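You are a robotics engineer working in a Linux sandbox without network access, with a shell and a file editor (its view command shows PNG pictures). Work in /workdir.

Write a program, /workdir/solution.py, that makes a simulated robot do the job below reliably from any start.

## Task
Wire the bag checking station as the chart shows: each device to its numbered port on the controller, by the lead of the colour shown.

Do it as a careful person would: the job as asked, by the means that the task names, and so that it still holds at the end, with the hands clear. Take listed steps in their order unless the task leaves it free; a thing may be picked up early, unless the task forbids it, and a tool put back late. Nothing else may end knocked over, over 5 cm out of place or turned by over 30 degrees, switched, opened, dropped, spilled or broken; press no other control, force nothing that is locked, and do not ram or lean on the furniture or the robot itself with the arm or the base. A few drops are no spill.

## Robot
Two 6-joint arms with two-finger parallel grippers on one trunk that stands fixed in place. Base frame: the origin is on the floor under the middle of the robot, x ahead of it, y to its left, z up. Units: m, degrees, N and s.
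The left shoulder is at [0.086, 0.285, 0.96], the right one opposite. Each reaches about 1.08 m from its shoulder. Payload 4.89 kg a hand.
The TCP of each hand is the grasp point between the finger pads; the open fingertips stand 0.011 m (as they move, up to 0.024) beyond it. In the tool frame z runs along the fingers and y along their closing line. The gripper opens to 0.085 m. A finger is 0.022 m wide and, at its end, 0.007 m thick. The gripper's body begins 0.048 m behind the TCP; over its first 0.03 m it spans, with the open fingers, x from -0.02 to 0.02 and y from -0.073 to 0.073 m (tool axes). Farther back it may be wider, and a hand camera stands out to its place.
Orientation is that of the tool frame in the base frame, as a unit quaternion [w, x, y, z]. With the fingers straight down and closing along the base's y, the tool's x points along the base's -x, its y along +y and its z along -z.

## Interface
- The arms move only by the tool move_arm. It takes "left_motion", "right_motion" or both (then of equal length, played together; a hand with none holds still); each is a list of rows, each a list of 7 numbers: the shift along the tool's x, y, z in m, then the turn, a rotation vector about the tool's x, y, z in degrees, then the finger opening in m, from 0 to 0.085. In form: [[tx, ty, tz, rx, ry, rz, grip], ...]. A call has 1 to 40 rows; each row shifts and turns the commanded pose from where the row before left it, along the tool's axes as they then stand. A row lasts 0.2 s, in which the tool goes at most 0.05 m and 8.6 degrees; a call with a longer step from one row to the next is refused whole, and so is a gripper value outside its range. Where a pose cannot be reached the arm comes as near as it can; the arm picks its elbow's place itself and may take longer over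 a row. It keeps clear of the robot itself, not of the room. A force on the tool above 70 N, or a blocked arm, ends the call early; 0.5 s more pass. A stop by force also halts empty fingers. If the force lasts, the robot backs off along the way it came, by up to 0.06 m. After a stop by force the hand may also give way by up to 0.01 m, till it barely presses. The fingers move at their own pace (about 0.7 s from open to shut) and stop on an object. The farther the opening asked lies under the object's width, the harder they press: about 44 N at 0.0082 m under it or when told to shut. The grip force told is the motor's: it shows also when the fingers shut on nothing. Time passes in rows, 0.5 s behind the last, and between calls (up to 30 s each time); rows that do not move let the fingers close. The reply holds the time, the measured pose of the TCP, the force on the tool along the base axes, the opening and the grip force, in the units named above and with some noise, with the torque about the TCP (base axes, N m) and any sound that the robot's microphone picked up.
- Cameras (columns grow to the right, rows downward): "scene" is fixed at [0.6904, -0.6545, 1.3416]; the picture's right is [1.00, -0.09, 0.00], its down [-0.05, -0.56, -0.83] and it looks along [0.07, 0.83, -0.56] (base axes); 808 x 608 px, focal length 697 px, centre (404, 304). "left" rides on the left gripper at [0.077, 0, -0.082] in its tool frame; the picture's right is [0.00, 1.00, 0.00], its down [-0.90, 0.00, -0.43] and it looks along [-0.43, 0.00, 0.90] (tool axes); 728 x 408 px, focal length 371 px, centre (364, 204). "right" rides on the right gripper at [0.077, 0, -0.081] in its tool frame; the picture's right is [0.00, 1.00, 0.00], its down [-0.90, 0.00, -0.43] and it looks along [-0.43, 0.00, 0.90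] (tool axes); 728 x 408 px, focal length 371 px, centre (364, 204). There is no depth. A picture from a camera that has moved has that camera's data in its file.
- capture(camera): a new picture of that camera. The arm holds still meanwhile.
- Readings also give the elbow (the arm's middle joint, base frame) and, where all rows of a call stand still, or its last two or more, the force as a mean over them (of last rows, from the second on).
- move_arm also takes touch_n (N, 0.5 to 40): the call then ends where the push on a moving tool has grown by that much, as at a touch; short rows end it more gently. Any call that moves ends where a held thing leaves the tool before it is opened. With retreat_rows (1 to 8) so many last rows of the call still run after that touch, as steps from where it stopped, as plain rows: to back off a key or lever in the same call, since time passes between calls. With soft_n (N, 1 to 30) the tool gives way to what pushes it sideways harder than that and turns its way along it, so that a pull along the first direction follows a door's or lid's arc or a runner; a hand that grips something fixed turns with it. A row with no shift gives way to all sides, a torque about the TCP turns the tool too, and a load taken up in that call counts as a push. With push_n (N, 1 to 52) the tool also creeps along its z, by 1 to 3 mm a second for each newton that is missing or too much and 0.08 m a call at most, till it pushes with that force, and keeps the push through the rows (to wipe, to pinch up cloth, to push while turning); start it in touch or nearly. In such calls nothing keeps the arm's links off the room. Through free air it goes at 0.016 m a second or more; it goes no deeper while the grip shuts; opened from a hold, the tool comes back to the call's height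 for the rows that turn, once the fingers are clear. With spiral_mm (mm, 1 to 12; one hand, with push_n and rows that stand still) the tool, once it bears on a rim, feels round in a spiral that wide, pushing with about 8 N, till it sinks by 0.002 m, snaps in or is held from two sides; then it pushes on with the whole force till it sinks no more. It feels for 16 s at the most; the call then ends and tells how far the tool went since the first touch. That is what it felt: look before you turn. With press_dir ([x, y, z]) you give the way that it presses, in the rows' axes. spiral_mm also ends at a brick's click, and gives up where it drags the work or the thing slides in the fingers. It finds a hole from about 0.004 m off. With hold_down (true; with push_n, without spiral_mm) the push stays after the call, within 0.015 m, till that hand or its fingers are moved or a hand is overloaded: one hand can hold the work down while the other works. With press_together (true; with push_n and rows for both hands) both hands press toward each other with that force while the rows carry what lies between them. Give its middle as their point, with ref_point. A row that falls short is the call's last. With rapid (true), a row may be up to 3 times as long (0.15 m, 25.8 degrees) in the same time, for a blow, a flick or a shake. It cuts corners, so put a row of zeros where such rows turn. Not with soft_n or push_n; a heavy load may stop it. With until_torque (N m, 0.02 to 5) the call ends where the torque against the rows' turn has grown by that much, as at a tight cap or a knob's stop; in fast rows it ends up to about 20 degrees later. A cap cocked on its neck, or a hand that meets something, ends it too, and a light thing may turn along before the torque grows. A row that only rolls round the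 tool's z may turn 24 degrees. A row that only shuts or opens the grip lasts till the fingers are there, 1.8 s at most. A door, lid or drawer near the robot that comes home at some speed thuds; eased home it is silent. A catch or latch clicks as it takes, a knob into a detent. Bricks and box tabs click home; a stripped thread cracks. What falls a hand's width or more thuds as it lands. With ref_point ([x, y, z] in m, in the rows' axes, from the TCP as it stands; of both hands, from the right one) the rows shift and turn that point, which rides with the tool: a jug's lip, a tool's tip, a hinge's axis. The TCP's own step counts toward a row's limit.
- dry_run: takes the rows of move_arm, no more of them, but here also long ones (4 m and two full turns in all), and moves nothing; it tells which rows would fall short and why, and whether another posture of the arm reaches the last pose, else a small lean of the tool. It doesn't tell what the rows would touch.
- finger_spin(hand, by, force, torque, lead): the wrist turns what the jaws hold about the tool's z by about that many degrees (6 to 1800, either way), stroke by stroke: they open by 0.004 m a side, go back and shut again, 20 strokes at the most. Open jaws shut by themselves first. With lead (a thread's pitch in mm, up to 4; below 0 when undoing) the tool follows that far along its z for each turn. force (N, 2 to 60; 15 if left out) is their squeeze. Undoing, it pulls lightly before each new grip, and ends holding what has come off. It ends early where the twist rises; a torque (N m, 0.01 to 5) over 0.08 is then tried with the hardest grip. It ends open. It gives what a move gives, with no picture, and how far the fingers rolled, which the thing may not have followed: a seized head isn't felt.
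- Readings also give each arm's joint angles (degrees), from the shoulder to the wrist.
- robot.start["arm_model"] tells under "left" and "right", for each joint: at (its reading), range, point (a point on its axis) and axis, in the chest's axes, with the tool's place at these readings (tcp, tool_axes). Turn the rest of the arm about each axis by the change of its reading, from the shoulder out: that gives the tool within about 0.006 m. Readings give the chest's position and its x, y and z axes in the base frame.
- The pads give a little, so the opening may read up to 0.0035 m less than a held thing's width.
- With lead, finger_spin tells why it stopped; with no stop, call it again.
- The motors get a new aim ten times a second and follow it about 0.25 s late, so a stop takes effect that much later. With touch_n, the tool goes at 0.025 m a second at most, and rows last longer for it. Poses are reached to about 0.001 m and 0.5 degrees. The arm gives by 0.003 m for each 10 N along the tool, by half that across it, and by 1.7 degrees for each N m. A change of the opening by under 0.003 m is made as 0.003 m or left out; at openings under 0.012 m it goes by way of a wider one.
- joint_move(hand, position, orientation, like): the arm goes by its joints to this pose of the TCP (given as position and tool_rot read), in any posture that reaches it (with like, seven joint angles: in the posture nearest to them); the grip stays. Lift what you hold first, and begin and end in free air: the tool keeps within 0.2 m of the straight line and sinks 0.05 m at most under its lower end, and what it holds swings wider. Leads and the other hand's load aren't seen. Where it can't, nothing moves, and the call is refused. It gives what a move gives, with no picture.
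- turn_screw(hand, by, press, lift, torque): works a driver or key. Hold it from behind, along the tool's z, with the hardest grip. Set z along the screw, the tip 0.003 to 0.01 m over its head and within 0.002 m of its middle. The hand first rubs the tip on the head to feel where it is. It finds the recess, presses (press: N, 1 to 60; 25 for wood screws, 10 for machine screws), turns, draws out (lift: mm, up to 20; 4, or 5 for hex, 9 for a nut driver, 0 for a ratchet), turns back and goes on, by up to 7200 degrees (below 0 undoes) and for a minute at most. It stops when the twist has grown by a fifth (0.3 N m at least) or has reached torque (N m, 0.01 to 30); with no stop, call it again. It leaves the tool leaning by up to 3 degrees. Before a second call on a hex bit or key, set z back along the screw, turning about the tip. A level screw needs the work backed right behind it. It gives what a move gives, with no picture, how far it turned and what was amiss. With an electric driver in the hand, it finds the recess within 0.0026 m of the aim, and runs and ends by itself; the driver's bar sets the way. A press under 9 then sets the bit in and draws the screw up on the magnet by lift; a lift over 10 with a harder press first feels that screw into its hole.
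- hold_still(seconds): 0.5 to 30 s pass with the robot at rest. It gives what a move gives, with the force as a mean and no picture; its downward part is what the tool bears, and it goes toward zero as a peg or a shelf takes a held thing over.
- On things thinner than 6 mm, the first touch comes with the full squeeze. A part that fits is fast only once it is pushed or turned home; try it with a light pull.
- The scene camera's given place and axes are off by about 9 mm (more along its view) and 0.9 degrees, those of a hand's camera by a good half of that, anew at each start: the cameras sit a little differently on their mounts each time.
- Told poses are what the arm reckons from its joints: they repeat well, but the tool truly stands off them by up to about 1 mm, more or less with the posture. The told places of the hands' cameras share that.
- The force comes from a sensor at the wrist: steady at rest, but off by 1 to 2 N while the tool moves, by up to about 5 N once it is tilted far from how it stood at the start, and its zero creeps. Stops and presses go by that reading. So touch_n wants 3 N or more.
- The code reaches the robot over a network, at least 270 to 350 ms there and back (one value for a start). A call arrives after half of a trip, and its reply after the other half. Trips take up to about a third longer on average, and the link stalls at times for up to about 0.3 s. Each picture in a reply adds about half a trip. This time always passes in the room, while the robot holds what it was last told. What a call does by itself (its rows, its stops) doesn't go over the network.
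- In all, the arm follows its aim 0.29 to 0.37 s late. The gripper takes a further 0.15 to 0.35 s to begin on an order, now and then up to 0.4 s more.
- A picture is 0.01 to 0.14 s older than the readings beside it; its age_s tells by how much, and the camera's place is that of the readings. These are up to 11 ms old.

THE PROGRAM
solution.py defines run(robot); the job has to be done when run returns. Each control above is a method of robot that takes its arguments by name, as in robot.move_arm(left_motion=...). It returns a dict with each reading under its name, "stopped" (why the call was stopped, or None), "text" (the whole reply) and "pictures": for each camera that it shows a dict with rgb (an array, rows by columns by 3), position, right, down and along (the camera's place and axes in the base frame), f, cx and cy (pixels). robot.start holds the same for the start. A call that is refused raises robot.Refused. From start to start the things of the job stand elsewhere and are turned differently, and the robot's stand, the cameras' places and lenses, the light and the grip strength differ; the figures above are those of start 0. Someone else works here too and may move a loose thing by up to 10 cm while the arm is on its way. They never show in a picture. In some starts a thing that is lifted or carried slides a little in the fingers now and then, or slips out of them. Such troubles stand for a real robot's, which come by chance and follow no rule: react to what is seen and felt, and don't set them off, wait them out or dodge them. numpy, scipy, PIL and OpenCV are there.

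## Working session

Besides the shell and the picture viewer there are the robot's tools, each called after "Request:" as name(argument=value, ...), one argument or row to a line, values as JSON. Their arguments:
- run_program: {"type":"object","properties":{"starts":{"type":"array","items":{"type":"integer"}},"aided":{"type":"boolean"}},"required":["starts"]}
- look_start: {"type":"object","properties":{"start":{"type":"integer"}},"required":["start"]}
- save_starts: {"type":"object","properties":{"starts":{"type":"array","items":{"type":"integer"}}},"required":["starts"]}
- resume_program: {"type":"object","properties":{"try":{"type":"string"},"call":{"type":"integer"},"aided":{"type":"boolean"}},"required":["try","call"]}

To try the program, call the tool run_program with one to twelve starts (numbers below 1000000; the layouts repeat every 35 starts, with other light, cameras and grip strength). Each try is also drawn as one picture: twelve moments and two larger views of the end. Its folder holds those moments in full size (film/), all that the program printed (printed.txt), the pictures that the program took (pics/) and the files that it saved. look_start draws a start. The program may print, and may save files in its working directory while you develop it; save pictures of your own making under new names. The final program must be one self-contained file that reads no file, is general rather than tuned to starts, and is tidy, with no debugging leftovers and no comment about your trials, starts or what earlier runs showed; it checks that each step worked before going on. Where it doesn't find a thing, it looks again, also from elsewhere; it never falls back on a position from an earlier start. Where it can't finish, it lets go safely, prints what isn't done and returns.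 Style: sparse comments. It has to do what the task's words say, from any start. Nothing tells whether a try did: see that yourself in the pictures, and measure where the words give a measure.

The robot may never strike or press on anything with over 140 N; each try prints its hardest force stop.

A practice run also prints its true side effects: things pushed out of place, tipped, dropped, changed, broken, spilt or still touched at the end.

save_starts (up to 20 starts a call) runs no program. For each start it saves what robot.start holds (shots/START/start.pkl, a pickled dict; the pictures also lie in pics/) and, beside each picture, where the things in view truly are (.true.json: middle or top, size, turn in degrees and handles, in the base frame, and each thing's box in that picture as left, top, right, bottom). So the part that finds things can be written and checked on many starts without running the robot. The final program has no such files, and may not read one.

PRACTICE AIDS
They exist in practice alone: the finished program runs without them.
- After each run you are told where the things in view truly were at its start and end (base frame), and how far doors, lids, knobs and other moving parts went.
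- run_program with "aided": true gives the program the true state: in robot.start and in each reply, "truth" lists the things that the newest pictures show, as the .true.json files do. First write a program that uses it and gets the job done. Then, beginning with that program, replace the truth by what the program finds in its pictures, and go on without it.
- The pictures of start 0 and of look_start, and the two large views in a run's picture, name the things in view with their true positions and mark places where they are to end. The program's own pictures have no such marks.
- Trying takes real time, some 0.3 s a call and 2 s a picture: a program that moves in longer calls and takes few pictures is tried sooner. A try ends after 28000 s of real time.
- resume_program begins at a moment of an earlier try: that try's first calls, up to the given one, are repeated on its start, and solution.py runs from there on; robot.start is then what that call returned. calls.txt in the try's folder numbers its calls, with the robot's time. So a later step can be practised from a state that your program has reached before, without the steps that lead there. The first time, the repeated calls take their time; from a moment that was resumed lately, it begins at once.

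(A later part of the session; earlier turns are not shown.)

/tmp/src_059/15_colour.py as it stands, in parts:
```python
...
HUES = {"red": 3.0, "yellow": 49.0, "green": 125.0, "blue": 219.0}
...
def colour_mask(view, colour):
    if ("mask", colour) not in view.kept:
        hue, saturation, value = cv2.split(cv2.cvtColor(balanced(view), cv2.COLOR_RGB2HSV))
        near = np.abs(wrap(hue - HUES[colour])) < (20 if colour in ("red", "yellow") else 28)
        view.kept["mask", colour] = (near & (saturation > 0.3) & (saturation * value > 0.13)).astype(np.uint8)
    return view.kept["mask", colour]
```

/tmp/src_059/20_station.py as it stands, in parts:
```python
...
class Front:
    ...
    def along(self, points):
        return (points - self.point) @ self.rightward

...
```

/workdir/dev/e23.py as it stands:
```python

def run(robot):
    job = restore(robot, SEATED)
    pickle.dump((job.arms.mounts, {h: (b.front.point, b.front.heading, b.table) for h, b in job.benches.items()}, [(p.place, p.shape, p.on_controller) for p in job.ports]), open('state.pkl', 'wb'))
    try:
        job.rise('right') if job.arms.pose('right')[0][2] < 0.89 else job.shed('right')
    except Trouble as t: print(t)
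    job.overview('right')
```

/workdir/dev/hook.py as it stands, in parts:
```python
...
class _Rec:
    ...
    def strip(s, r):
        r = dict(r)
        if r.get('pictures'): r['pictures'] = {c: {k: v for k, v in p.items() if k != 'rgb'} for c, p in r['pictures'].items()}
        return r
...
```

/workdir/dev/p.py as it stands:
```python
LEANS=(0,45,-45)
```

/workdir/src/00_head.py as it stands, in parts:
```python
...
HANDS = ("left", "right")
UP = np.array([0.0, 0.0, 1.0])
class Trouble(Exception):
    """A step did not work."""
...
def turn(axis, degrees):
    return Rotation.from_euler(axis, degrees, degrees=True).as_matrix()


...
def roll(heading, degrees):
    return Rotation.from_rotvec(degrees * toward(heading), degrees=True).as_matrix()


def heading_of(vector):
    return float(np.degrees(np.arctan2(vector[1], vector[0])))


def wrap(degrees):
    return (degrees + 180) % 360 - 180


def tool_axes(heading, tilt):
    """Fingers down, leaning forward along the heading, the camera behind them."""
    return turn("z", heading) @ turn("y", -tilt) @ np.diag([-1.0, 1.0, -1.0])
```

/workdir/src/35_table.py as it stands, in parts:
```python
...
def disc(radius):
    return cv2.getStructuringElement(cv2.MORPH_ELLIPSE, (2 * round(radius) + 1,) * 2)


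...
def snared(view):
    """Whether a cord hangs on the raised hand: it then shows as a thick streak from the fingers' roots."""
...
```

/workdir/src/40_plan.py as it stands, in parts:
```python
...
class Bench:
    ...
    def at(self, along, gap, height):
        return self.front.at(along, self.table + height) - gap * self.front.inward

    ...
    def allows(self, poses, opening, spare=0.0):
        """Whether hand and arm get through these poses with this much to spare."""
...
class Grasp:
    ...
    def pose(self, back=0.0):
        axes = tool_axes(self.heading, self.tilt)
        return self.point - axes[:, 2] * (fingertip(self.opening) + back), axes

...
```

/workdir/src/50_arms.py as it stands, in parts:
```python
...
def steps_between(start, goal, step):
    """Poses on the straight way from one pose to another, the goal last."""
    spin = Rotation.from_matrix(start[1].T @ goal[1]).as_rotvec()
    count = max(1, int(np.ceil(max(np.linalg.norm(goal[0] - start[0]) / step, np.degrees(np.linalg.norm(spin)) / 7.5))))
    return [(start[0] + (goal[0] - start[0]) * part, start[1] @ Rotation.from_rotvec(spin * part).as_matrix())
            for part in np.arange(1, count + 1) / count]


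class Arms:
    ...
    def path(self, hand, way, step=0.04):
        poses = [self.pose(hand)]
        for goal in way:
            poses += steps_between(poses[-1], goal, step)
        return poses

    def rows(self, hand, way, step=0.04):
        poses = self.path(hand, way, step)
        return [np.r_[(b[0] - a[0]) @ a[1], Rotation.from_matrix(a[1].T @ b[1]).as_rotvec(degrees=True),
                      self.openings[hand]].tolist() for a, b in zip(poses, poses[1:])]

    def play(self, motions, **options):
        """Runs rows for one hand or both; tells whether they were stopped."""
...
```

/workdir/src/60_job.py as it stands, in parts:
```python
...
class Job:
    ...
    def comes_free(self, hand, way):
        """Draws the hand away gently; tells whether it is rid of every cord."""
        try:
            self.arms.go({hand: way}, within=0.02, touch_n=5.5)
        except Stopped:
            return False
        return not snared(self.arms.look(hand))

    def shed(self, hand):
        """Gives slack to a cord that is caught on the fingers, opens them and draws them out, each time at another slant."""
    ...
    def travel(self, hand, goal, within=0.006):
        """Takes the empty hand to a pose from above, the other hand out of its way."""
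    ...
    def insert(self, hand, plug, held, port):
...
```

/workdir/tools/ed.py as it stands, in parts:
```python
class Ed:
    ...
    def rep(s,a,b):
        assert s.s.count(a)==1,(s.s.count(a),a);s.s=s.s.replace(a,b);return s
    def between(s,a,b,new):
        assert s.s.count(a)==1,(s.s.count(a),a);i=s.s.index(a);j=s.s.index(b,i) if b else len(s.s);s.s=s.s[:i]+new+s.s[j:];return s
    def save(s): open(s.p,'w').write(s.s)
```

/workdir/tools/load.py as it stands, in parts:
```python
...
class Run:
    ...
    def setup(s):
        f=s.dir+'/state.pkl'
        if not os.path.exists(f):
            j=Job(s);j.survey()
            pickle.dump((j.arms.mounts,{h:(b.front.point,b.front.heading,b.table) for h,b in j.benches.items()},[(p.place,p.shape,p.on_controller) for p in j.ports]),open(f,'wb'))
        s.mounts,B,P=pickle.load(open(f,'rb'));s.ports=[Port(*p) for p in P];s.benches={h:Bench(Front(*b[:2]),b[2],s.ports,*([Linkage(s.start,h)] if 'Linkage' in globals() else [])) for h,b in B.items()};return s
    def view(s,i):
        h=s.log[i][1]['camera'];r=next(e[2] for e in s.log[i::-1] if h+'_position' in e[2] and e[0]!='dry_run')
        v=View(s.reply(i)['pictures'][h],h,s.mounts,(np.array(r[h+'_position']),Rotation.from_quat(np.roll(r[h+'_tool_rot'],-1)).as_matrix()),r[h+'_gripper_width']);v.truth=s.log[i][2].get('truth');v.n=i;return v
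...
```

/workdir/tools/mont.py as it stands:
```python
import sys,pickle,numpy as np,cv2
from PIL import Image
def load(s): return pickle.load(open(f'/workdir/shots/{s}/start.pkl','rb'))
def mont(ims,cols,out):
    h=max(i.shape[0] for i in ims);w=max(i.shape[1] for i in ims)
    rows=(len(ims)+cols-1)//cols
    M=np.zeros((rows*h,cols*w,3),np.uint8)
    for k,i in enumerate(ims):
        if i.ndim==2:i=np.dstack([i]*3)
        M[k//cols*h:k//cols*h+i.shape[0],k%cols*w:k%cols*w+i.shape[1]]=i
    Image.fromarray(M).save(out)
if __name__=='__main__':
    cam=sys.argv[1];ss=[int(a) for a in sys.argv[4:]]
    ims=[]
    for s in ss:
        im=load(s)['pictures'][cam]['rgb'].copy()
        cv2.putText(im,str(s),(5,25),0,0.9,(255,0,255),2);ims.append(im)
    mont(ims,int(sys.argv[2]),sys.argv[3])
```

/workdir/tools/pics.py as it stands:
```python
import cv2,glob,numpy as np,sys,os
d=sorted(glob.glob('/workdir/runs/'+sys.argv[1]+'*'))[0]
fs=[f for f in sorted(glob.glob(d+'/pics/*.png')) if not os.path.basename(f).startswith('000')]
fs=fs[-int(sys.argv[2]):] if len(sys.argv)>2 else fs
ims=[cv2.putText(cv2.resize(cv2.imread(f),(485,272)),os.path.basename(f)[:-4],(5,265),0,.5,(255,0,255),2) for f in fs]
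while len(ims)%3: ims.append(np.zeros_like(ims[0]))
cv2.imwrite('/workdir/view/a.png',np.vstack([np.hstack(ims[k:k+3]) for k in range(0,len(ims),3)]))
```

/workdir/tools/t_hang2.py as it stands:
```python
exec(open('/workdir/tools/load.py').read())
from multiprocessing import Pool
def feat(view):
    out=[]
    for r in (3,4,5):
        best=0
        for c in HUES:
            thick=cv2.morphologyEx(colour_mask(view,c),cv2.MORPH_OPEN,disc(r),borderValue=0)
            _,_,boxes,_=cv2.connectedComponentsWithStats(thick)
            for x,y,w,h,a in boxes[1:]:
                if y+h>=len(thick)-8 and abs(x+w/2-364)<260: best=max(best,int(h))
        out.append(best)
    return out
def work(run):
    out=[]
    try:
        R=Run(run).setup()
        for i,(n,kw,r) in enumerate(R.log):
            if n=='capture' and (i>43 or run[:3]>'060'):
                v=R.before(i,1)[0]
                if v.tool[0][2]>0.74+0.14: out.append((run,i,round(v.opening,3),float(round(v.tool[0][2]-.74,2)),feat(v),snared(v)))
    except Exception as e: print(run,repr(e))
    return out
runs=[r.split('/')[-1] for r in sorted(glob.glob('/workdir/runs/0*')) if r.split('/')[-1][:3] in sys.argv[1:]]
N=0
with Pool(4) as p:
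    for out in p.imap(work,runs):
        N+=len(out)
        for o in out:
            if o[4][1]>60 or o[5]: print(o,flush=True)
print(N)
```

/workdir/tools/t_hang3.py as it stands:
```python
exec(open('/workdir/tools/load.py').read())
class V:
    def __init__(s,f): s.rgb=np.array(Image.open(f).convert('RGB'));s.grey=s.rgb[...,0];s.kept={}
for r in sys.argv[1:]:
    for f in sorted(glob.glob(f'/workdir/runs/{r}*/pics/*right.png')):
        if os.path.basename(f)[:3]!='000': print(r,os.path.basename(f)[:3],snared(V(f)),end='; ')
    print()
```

```bash
cd /workdir && cat runs/066_start341/trace.txt | cut -c1-120; python tools/pics.py 066 9; python - <<'E'
import pickle,numpy as np
L=pickle.load(open('/workdir/runs/066_start341/log.pkl','rb'))
for i in range(len(L)):
    n,kw,r=L[i]
    if n!='capture': print(i,n,{k:(len(v) if isinstance(v,list) else v) for k,v in kw.items()},r.get('t'),r.get('right_position'),r.get('right_wrist_force'),r.get('right_gripper_width'),r.get('heard'),(r.get('stopped') or '')[:40])
E
```

```text
  0 SHED right
  3   play 5.5 [0.7661 0.0154 0.9486] [-0.1, 0.7, -0.8] pop nd): the force on the tool changed by as much as was asked; 
  3   comes_free  -> False 
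  6   play 5.5 [ 0.766  -0.019   0.9846] [0.5, -3.0, -4.6] None nd): the force on the tool changed by as much as was ask
  6   comes_free  -> False 
  9   play 5.5 [0.7256 0.0151 0.9463] [0.5, 1.1, -0.9] None nd): the force on the tool changed by as much as was asked; 
  9   comes_free  -> False 
 12   play 5.5 [ 0.7266 -0.0198  0.9498] [0.0, -2.6, -2.0] None nd): the force on the tool changed by as much as was ask
 12   comes_free  -> False 
 12   !! shed a cord is caught on the hand
 15   play None [ 0.725  -0.0835  1.0704] [0.2, 0.1, -1.3] pop 
 18 END t None cpu 0.6
0 start {} 382.6 [0.7332, 0.0153, 0.9286] [13.0, 2.4, -19.1] 0.0825 None 
1 move_arm {'right_motion': 3, 'touch_n': 8} 387.8 [0.7634, 0.0125, 0.8392] [-0.4, 1.9, 0.7] 0.0851 None 
2 move_arm {'right_motion': 2, 'touch_n': 8} 389.9 [0.7651, 0.0157, 0.8096] [-0.6, 1.1, 0.9] 0.0851 None 
3 move_arm {'right_motion': 6, 'touch_n': 5.5} 396.9 [0.7661, 0.0154, 0.9486] [-0.1, 0.7, -0.8] 0.0851 pop stopped in row 5 (right hand): the force
4 move_arm {'right_motion': 3, 'touch_n': 8} 402.8 [0.7656, 0.0154, 0.83] [-0.1, 1.2, 0.5] 0.0851 None 
5 move_arm {'right_motion': 5, 'touch_n': 8} 404.8 [0.7651, 0.0154, 0.8101] [-0.6, -2.0, -0.8] 0.0851 None 
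6 move_arm {'right_motion': 6, 'touch_n': 5.5} 413.6 [0.766, -0.019, 0.9846] [0.5, -3.0, -4.6] 0.0851 None stopped in row 6 (right hand): the force
7 move_arm {'right_motion': 5, 'touch_n': 8} 421.2 [0.724, 0.0129, 0.83] [-1.0, -2.6, 0.6] 0.0851 None 
8 move_arm {'right_motion': 5, 'touch_n': 8} 423.2 [0.726, 0.0162, 0.8107] [0.3, 0.5, 0.7] 0.0851 None 
9 move_arm {'right_motion': 6, 'touch_n': 5.5} 429.9 [0.7256, 0.0151, 0.9463] [0.5, 1.1, -0.9] 0.0851 None stopped in row 5 (right hand): the force
10 move_arm {'right_motion': 3, 'touch_n': 8} 435.8 [0.7247, 0.0159, 0.8298] [-0.9, 0.9, 1.2] 0.0851 None 
11 move_arm {'right_motion': 5, 'touch_n': 8} 437.7 [0.7251, 0.0155, 0.8101] [-1.6, -1.5, 0.4] 0.0851 None 
12 move_arm {'right_motion': 6, 'touch_n': 5.5} 445.1 [0.7266, -0.0198, 0.9498] [0.0, -2.6, -2.0] 0.0851 None stopped in row 6 (right hand): the force
13 move_arm {'right_motion': 5} 447.1 [0.7345, 0.0157, 0.9294] [0.9, 0.8, -1.1] 0.0851 None 
15 move_arm {'right_motion': 5} 449.6 [0.725, -0.0835, 1.0704] [0.2, 0.1, -1.3] 0.0851 pop 
17 move_arm {'right_motion': 5} 452.5 [0.7354, 0.0257, 0.9384] [-0.4, -0.6, -1.1] 0.0851 None 
```

View /workdir/view/a.png

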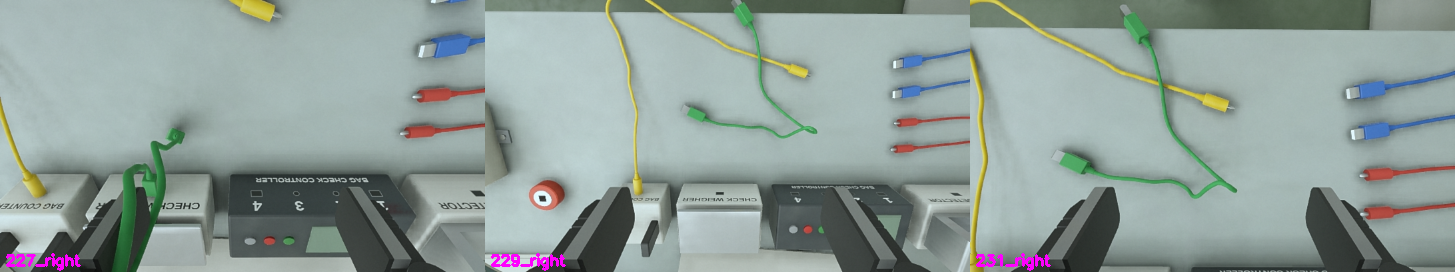

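```bash
cd /workdir && python - <<'E'
import sys; sys.path.insert(0,'tools')
from ed import Ed
Ed('src/60_job.py').between('    def shed(self, hand):','    def travel(','''    def shed(self, hand):
        """Gives slack to a cord that is caught on the hand and draws the open fingers out of it, each uppermost in turn."""
        bench, (place, axes) = self.benches[hand], self.arms.pose(hand)
        side = np.copysign(90, wrap(heading_of(axes[:, 1]) - 90 - bench.front.heading))
        for gap, about in product((0.09, 0.13), (side, -side)):
            low = bench.at(bench.front.along(place), gap, 0.08)
            upright, axes = (roll(bench.front.heading + 90, lean) @ tool_axes(bench.front.heading + about, 0) for lean in (0, -LEAN))
            slack = [(low + 0.02 * UP, self.arms.pose(hand)[1]), (low + 0.02 * UP, tool_axes(bench.front.heading + about / 2, 0)), (low, axes)]
            way = [(low - 0.12 * axes[:, 2], axes), (low - 0.12 * axes[:, 2] + 0.05 * UP, axes)]
            print(gap, about, bench.allows(self.arms.path(hand, slack + way)[1:], 0.085, 0.002))
            if bench.allows(self.arms.path(hand, slack + way)[1:], 0.085, 0.002):
                for poses, opening in zip((slack[:1], slack[1:]), (self.arms.openings[hand], 0.085)):
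                    self.arms.openings[hand] = opening
                    self.arms.play({hand: self.arms.rows(hand, poses)}, touch_n=8)
                if self.comes_free(hand, way):
                    return
        raise Trouble("a cord is caught on the hand")

''').save()
E
echo "LEAN=55" > dev/p.py;  tools/build.sh dev/st.py dev/p.py dev/e23.py dev/hook.py; cat > tools/lg3.py <<'E'
import pickle,numpy as np,sys,glob
for a in sys.argv[1:]:
    d=glob.glob('/workdir/runs/'+a+'*')[0];L=pickle.load(open(d+'/log.pkl','rb'));print(a,[l.strip() for l in open(d+'/trace.txt') if 'comes_free' in l])
    for i in range(len(L)):
        n,kw,r=L[i]
        if n!='capture': print(i,kw.get('touch_n'),r.get('t'),r.get('right_position'),r.get('right_wrist_force'),r.get('heard'),'STOP'*bool(r.get('stopped')))
E
```

```text
2031 solution.py
```

Request:
resume_program(
  try="059_start341",
  call=172,
)

```text
start 341: the program ran to its end; ended at 410 s after 10 calls; force stops 0; side effects: none; picture: runs/067_start341/film.png
truly, at the start (base frame, m): blue lead middle [0.665, 0.343, 0.743]; blue plug middle [0.665, 0.206, 0.747], turned -170.0 degrees; blue plug middle [0.713, 0.214, 0.747], turned -170.0 degrees; yellow lead middle [0.712, -0.125, 0.743]; yellow plug middle [0.662, 0.032, 0.747], turned 9.0 degrees; yellow plug middle [0.709, 0.04, 0.747], turned 9.0 degrees; red lead middle [0.774, 0.39, 0.743]; red plug middle [0.764, 0.225, 0.747], turned -175.0 degrees; red plug middle [0.812, 0.229, 0.747], turned -175.0 degrees; green lead middle [0.818, -0.014, 0.743]; green plug middle [0.764, 0.112, 0.747], turned 13.0 degrees; green plug middle [0.811, 0.123, 0.747], turned 13.0 degrees
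truly, at the end (base frame, m): blue lead middle [0.665, 0.343, 0.743]; blue plug middle [0.665, 0.206, 0.747], turned -170.0 degrees; blue plug middle [0.713, 0.214, 0.747], turned -170.0 degrees; yellow lead middle [0.665, -0.182, 0.749]; yellow plug middle [0.68, 0.029, 0.747], turned -19.0 degrees; yellow plug middle [0.87, -0.235, 0.778], turned -90.0 degrees; red lead middle [0.774, 0.39, 0.743]; red plug middle [0.764, 0.225, 0.747], turned -175.0 degrees; red plug middle [0.812, 0.229, 0.747], turned -175.0 degrees; green lead middle [0.747, -0.029, 0.77]; green plug middle [0.871, -0.094, 0.779], turned -93.0 degrees; green plug middle [0.867, 0.032, 0.777], turned 99.0 degrees; wiring chart middle [1.132, 0.03, 0.873], turned -95.0 degrees
0.09 90.0 True
```

```bash
cd /workdir && python tools/lg3.py 067; python tools/pics.py 067 9
```

```text
067 ['4   comes_free  -> True']
0 None 382.6 [0.7332, 0.0153, 0.9286] [13.0, 2.4, -19.1] None 
1 8 388.0 [0.7937, 0.0121, 0.8493] [-0.3, 2.2, 1.0] None 
2 8 392.4 [0.7956, 0.0149, 0.8205] [-1.8, 3.2, 3.7] None 
3 5.5 400.2 [0.6965, 0.0152, 0.937] [-0.5, 3.3, 2.5] None 
5 None 404.6 [0.7357, 0.0161, 0.9307] [-0.2, 1.4, 1.0] None 
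7 None 407.1 [0.7246, -0.0847, 1.0691] [-0.5, 0.2, -0.3] None 
9 None 409.6 [0.7345, 0.0259, 0.9395] [0.9, 0.4, -0.7] None 
```

View /workdir/view/a.png

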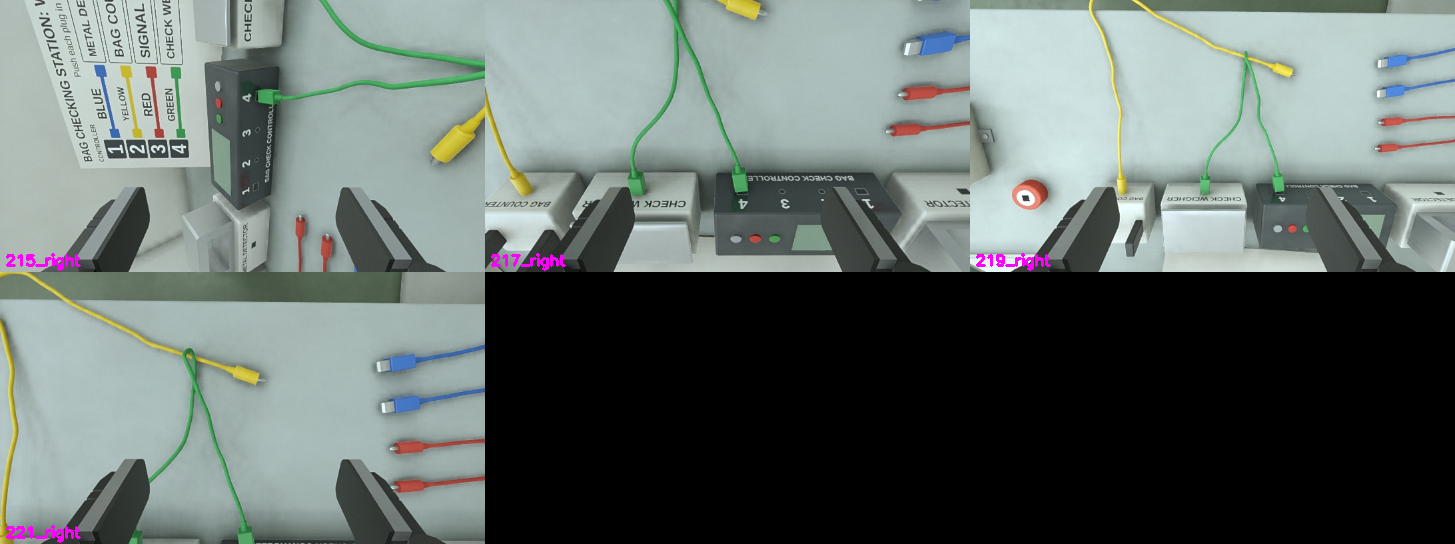

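```bash
cd /workdir && python - <<'E'
import sys; sys.path.insert(0,'tools')
from ed import Ed
Ed('src/60_job.py').between('    def shed(self, hand):','    def travel(','''    def shed(self, hand):
        """Gives slack to a cord that is caught on the hand and draws the open fingers out of it, each uppermost in turn."""
        bench, (place, axes) = self.benches[hand], self.arms.pose(hand)
        heading = bench.front.heading
        side = np.copysign(90, wrap(heading_of(axes[:, 1]) - 90 - heading))
        for gap, about in product((0.09, 0.13), (side, -side)):
            low, leaning = bench.at(bench.front.along(place), gap, 0.09), roll(heading + 90, -55) @ tool_axes(heading + about, 0)
            slack, slant = [(low, self.arms.pose(hand)[1])], [(low, tool_axes(heading + about / 2, 0)), (low, leaning)]
            away = [(low - 0.12 * leaning[:, 2] + up * UP, leaning) for up in (0.0, 0.05)]
            print(gap, about, bench.allows(self.arms.path(hand, slack + slant + away)[1:], 0.085))
            if bench.allows(self.arms.path(hand, slack + slant + away)[1:], 0.085):
                self.arms.play({hand: self.arms.rows(hand, slack)}, touch_n=8)
                self.arms.openings[hand] = 0.085
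                self.arms.play({hand: self.arms.rows(hand, slant)}, touch_n=8)
                if self.comes_free(hand, away):
                    return
        raise Trouble("a cord is caught on the hand")

''').save()
Ed('src/35_table.py').between('def snared(view):','def cord_offset','''def snared(view):
    """Whether a cord hangs on the raised hand: it then shows as a thick streak from the fingers' roots."""
    thick = [cv2.morphologyEx(colour_mask(view, colour), cv2.MORPH_OPEN, disc(5), borderValue=0) for colour in HUES]
    return any(top + height > len(mask) - 9 and height > 75 and area < 0.35 * height ** 2
               for mask in thick for _, top, _, height, area in cv2.connectedComponentsWithStats(mask)[2][1:])


''').save()
E
python tools/t_hang3.py 060 061 062 064 065 066 067
cat > tools/t_shed.py <<'E'
exec(open('/workdir/tools/load.py').read())
for run in sys.argv[1:]:
  R=Run(run).setup()
  for hand in HANDS:
    b=R.benches[hand];h=b.front.heading
    for y in np.arange(-.25,.56,.1):
        al=b.front.along(np.array([.8,y,0]));s=''
        for gap,about in product((.09,.13),(90,-90)):
            low,leaning=b.at(al,gap,.09),roll(h+90,-55)@tool_axes(h+about,0)
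            way=[(low,tool_axes(h,20)),(low,tool_axes(h+about/2,0)),(low,leaning)]+[(low-.12*leaning[:,2]+up*UP,leaning) for up in (0,.05)]
            P=[way[0]]
            for g in way[1:]: P+=steps_between(P[-1],g,.04)
            s+=' '+str(int(b.allows(P,.085)))
        print(run,hand,round(y,2),s)
E
python tools/t_shed.py 059_start341 059_start364 | cut -d' ' -f2- | pr -4 -t -w 120; tools/build.sh dev/st.py dev/e23.py dev/hook.py
```

```text
060 209 True; 
061 210 True; 061 212 True; 061 214 True; 061 217 False; 061 218 False; 
062 217 False; 062 219 False; 062 222 True; 062 223 True; 062 225 True; 062 227 False; 062 229 True; 062 230 True; 062 232 False; 062 235 False; 062 237 False; 062 238 False; 
064 220 True; 064 225 True; 064 230 False; 064 232 False; 064 234 False; 064 236 False; 
065 226 True; 065 228 True; 065 230 True; 065 232 True; 
066 227 True; 066 229 False; 066 231 False; 
067 215 False; 067 217 False; 067 219 False; 067 221 False; 
left -0.25  0 0 0 0	      right -0.25  1 1 1 1	    left -0.25	0 0 0 0		  right -0.25  1 1 1 1
left -0.15  0 0 1 1	      right -0.15  1 1 1 1	    left -0.15	0 0 1 1		  right -0.15  1 1 1 1
left -0.05  1 1 1 1	      right -0.05  1 1 1 1	    left -0.05	1 1 1 1		  right -0.05  1 1 1 1
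left 0.05  1 1 1 1	      right 0.05  1 1 1 1	    left 0.05  1 1 1 1		  right 0.05  1 1 1 1
left 0.15  1 1 1 1	      right 0.15  0 0 1 1	    left 0.15  1 1 1 1		  right 0.15  0 0 1 1
left 0.25  1 1 1 1	      right 0.25  0 0 0 0	    left 0.25  1 1 1 1		  right 0.25  0 0 0 0
left 0.35  1 1 1 1	      right 0.35  0 0 0 0	    left 0.35  1 1 1 1		  right 0.35  0 0 0 0
left 0.45  1 1 1 1	      right 0.45  0 0 0 0	    left 0.45  1 1 1 1		  right 0.45  0 0 0 0
left 0.55  0 0 0 0	      right 0.55  0 0 0 0	    left 0.55  1 1 1 1		  right 0.55  0 0 0 0
2026 solution.py
```

Request:
resume_program(
  try="059_start341",
  call=170,
)

```text
start 341: the program ran to its end; ended at 412 s after 11 calls; force stops 0; side effects: none; picture: runs/068_start341/film.png
truly, at the start (base frame, m): blue lead middle [0.665, 0.343, 0.743]; blue plug middle [0.665, 0.206, 0.747], turned -170.0 degrees; blue plug middle [0.713, 0.214, 0.747], turned -170.0 degrees; yellow lead middle [0.712, -0.125, 0.743]; yellow plug middle [0.662, 0.032, 0.747], turned 9.0 degrees; yellow plug middle [0.709, 0.04, 0.747], turned 9.0 degrees; red lead middle [0.774, 0.39, 0.743]; red plug middle [0.764, 0.225, 0.747], turned -175.0 degrees; red plug middle [0.812, 0.229, 0.747], turned -175.0 degrees; green lead middle [0.818, -0.014, 0.743]; green plug middle [0.764, 0.112, 0.747], turned 13.0 degrees; green plug middle [0.811, 0.123, 0.747], turned 13.0 degrees
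truly, at the end (base frame, m): blue lead middle [0.665, 0.343, 0.743]; blue plug middle [0.665, 0.206, 0.747], turned -170.0 degrees; blue plug middle [0.713, 0.214, 0.747], turned -170.0 degrees; yellow lead middle [0.665, -0.182, 0.749]; yellow plug middle [0.68, 0.029, 0.747], turned -19.0 degrees; yellow plug middle [0.87, -0.235, 0.778], turned -90.0 degrees; red lead middle [0.774, 0.39, 0.743]; red plug middle [0.764, 0.225, 0.747], turned -175.0 degrees; red plug middle [0.812, 0.229, 0.747], turned -175.0 degrees; green lead middle [0.752, -0.026, 0.766]; green plug middle [0.872, -0.095, 0.778], turned -91.0 degrees; green plug middle [0.872, 0.034, 0.778], turned 92.0 degrees; wiring chart middle [1.132, 0.03, 0.873], turned -95.0 degrees
0.09 90.0 True
```

Request:
resume_program(
  try="059_start341",
  call=176,
)

```text
start 341: the program ran to its end; ended at 416 s after 10 calls; force stops 0; side effects: none; picture: runs/069_start341/film.png
truly, at the start (base frame, m): blue lead middle [0.665, 0.343, 0.743]; blue plug middle [0.665, 0.206, 0.747], turned -170.0 degrees; blue plug middle [0.713, 0.214, 0.747], turned -170.0 degrees; yellow lead middle [0.712, -0.125, 0.743]; yellow plug middle [0.662, 0.032, 0.747], turned 9.0 degrees; yellow plug middle [0.709, 0.04, 0.747], turned 9.0 degrees; red lead middle [0.774, 0.39, 0.743]; red plug middle [0.764, 0.225, 0.747], turned -175.0 degrees; red plug middle [0.812, 0.229, 0.747], turned -175.0 degrees; green lead middle [0.818, -0.014, 0.743]; green plug middle [0.764, 0.112, 0.747], turned 13.0 degrees; green plug middle [0.811, 0.123, 0.747], turned 13.0 degrees
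truly, at the end (base frame, m): blue lead middle [0.665, 0.343, 0.743]; blue plug middle [0.665, 0.206, 0.747], turned -170.0 degrees; blue plug middle [0.713, 0.214, 0.747], turned -170.0 degrees; yellow lead middle [0.665, -0.182, 0.749]; yellow plug middle [0.68, 0.029, 0.747], turned -19.0 degrees; yellow plug middle [0.87, -0.235, 0.778], turned -90.0 degrees; red lead middle [0.774, 0.39, 0.743]; red plug middle [0.764, 0.225, 0.747], turned -175.0 degrees; red plug middle [0.812, 0.229, 0.747], turned -175.0 degrees; green lead middle [0.754, 0.026, 0.747]; green plug middle [0.738, -0.099, 0.75], turned 3.0 degrees; green plug middle [0.704, -0.098, 0.749], turned -18.0 degrees; wiring chart middle [1.132, 0.03, 0.873], turned -95.0 degrees
0.09 90.0 False
0.09 -90.0 False
0.13 90.0 True
```

```bash
cd /workdir && python tools/lg3.py 068 069
```

```text
068 ['1   comes_free  -> False', '5   comes_free  -> True']
0 None 377.6 [0.6784, 0.0234, 0.7689] [-0.1, -0.6, 0.0] None 
1 5.5 383.7 [0.6717, -0.0004, 0.8787] [1.6, 0.0, -2.6] None STOP
2 8 390.1 [0.7941, -0.0015, 0.8307] [-0.8, -1.5, -0.6] None 
3 8 394.2 [0.7953, 0.0, 0.83] [-1.2, 3.0, 3.2] None 
4 5.5 402.0 [0.6966, -0.0004, 0.9476] [-0.2, 4.0, 3.2] None 
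6 None 406.5 [0.736, 0.0154, 0.9304] [-0.5, 2.1, 1.3] None 
8 None 409.0 [0.7245, -0.0842, 1.0694] [-0.3, 0.1, 0.2] None 
10 None 411.4 [0.7355, 0.0253, 0.939] [1.1, -0.8, -0.4] None 
069 ['4   comes_free  -> True']
0 None 388.1 [0.7352, 0.0255, 0.9394] [0.2, 0.3, -0.5] None 
1 8 393.6 [0.7551, 0.0245, 0.8297] [-0.5, -0.5, -1.0] None 
2 8 398.1 [0.7555, 0.0259, 0.8303] [-1.2, 3.1, 3.1] None 
3 5.5 405.8 [0.6577, 0.0251, 0.9482] [-0.3, 3.5, 3.6] None 
5 None 410.3 [0.7353, 0.0159, 0.9292] [-0.3, 1.3, 1.2] None 
7 None 412.9 [0.7259, -0.0851, 1.0695] [-0.4, 1.2, -0.3] None 
9 None 415.6 [0.7338, 0.0265, 0.9403] [-0.8, -0.8, -0.7] None 
```

```bash
cd /workdir && python - <<'E'
import sys; sys.path.insert(0,'tools')
from ed import Ed
Ed('src/60_job.py').rep('''            print(gap, about, bench.allows(self.arms.path(hand, slack + slant + away)[1:], 0.085))
''','').rep('''        for gap, about in product((0.09, 0.13), (side, -side)):
            low, leaning = bench.at(bench.front.along(place), gap, 0.09), roll''','''        for aside, gap, about in product((0.0, 0.1, -0.1), (0.09, 0.13), (side, -side)):
            low, leaning = bench.at(bench.front.along(place) + aside, gap, 0.09), roll''').save()
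E
sed -i 's/if o\[4\]\[1\]>60 or o\[5\]/if o[5]/; s/feat(v),snared/0,snared/' tools/t_hang2.py; timeout 560 python tools/t_hang2.py 030 035 036 037 041 049 050 051 053 054 059 | tail -30; tools/build.sh dev/hook.py
```

```text
('030_start172', 273, 0.085, 0.15, 0, True)
('030_start172', 350, 0.085, 0.15, 0, True)
('054_start296', 277, 0.085, 0.19, 0, True)
('059_start341', 173, 0.083, 0.19, 0, True)
('059_start341', 175, 0.085, 0.34, 0, True)
('059_start341', 177, 0.085, 0.2, 0, True)
3545
1999 solution.py
```

Request:
run_program(
  starts=[341,376],
)

```text
start 341: the program ran to its end; ended at 912 s after 398 calls; force stops 0; side effects: none; picture: runs/070_start341/film.png
truly, at the start (base frame, m): blue lead middle [0.665, 0.343, 0.743]; blue plug middle [0.665, 0.206, 0.747], turned -170.0 degrees; blue plug middle [0.713, 0.214, 0.747], turned -170.0 degrees; yellow lead middle [0.712, -0.125, 0.743]; yellow plug middle [0.662, 0.032, 0.747], turned 9.0 degrees; yellow plug middle [0.709, 0.04, 0.747], turned 9.0 degrees; red lead middle [0.774, 0.39, 0.743]; red plug middle [0.764, 0.225, 0.747], turned -175.0 degrees; red plug middle [0.812, 0.229, 0.747], turned -175.0 degrees; green lead middle [0.818, -0.014, 0.743]; green plug middle [0.764, 0.112, 0.747], turned 13.0 degrees; green plug middle [0.811, 0.123, 0.747], turned 13.0 degrees
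truly, at the end (base frame, m): blue lead middle [0.742, 0.259, 0.759]; blue plug middle [0.873, 0.185, 0.778], turned -90.0 degrees; blue plug middle [0.872, 0.315, 0.778], turned -90.0 degrees; yellow lead middle [0.74, -0.051, 0.754]; yellow plug middle [0.871, 0.135, 0.778], turned -90.0 degrees; yellow plug middle [0.87, -0.235, 0.778], turned -90.0 degrees; red lead middle [0.74, 0.268, 0.757]; red plug middle [0.871, 0.085, 0.777], turned -90.0 degrees; red plug middle [0.871, 0.455, 0.778], turned -89.0 degrees; green lead middle [0.748, -0.036, 0.77]; green plug middle [0.872, -0.095, 0.778], turned -91.0 degrees; green plug middle [0.872, 0.034, 0.778], turned 93.0 degrees
yellow lead: there is no room to take the plug
yellow lead: there is no room to take the plug

start 376: the program ran to its end; ended at 797 s after 351 calls; force stops 0; side effects: none; picture: runs/070_start376/film.png
truly, at the start (base frame, m): blue lead middle [0.665, 0.343, 0.743]; blue plug middle [0.665, 0.206, 0.747], turned -170.0 degrees; blue plug middle [0.713, 0.214, 0.747], turned -170.0 degrees; yellow lead middle [0.712, -0.125, 0.743]; yellow plug middle [0.662, 0.032, 0.747], turned 9.0 degrees; yellow plug middle [0.709, 0.04, 0.747], turned 9.0 degrees; red lead middle [0.774, 0.39, 0.743]; red plug middle [0.764, 0.225, 0.747], turned -175.0 degrees; red plug middle [0.812, 0.229, 0.747], turned -175.0 degrees; green lead middle [0.818, -0.014, 0.743]; green plug middle [0.764, 0.112, 0.747], turned 13.0 degrees; green plug middle [0.811, 0.123, 0.747], turned 13.0 degrees
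truly, at the end (base frame, m): blue lead middle [0.742, 0.263, 0.759]; blue plug middle [0.872, 0.185, 0.778], turned -90.0 degrees; blue plug middle [0.872, 0.315, 0.778], turned -90.0 degrees; yellow lead middle [0.74, -0.05, 0.755]; yellow plug middle [0.87, 0.135, 0.779], turned -90.0 degrees; yellow plug middle [0.871, -0.235, 0.778], turned -90.0 degrees; red lead middle [0.74, 0.267, 0.757]; red plug middle [0.87, 0.085, 0.778], turned -90.0 degrees; red plug middle [0.871, 0.455, 0.778], turned -89.0 degrees; green lead middle [0.755, -0.041, 0.764]; green plug middle [0.872, -0.095, 0.778], turned -90.0 degrees; green plug middle [0.872, 0.035, 0.778], turned -90.0 degrees
green lead: a move was stopped: stopped in row 8 (right hand): the force on the tool changed by as much as was asked; the commanded pose now lies on the row's line, as far along as the tool got
blue lead: a move was stopped: stopped in row 5 (left hand): the held thing left the tool; the commanded pose is now the measured one
```

```bash
cd /workdir; for r in 070_start341 070_start376; do echo $r; grep -c "comes_free  -> True" runs/$r/trace.txt; grep -B4 -A4 "comes_free  -> False\|HAND_OVER" runs/$r/trace.txt | cut -c1-150; done; cat > tools/t_rise.py <<'E'
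exec(open('/workdir/tools/load.py').read())
import re
from multiprocessing import Pool
def feat(view):
    best=(0,0,'')
    for c in HUES:
        thick=cv2.morphologyEx(colour_mask(view,c),cv2.MORPH_OPEN,disc(5),borderValue=0)
        for x,y,w,h,a in cv2.connectedComponentsWithStats(thick)[2][1:]:
            if y+h>len(thick)-9: best=max(best,(int(h),round(float(a/h**2),2),c))
    return best
def work(run):
    R=Run(run).setup();out=[]
    for l in open(R.dir+'/trace.txt'):
        if 'comes_free' in l:
            n=int(l.split()[0])
            if R.log[n][0]=='capture':
                f=feat(R.view(n))
                if f[0]>45: out.append((n,*f))
    return run,out
runs=[r.split('/')[-1] for r in sorted(glob.glob('/workdir/runs/0*')) if r.split('/')[-1][:3] in sys.argv[1:]]
with Pool(4) as p:
    for o in p.imap(work,runs): print(*o)
E
python tools/t_rise.py 070
```

```text
070_start341
26
 92   come_down  -> True 
 94   grip right 0.0000 -> None (0.0141, 26.6)
 95   grip right 0.0261 -> None (0.026, 0.1)
 97   comes_free  -> True 
 97 HAND_OVER green g(0.6747,0.0732,0.7465 h105 p4 r-4 f0.88) P(0.0352,0.7770)
100   look_again  -> g(0.6752,0.0741,0.7463 h105 p-1 r3 f0.90) 
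102   feel  -> False [0.6682 0.0994 0.7675] F[0.2, 0.2, -0.1]
102   come_down  -> False 
103   grip left 0.0000 -> None (0.008, 27.0)
070_start376
20
070_start341 [(249, 49, 1.26, 'red'), (306, 47, 1.45, 'red'), (346, 60, 0.99, 'red')]
070_start376 [(200, 49, 1.27, 'red'), (330, 59, 1.03, 'red')]
```

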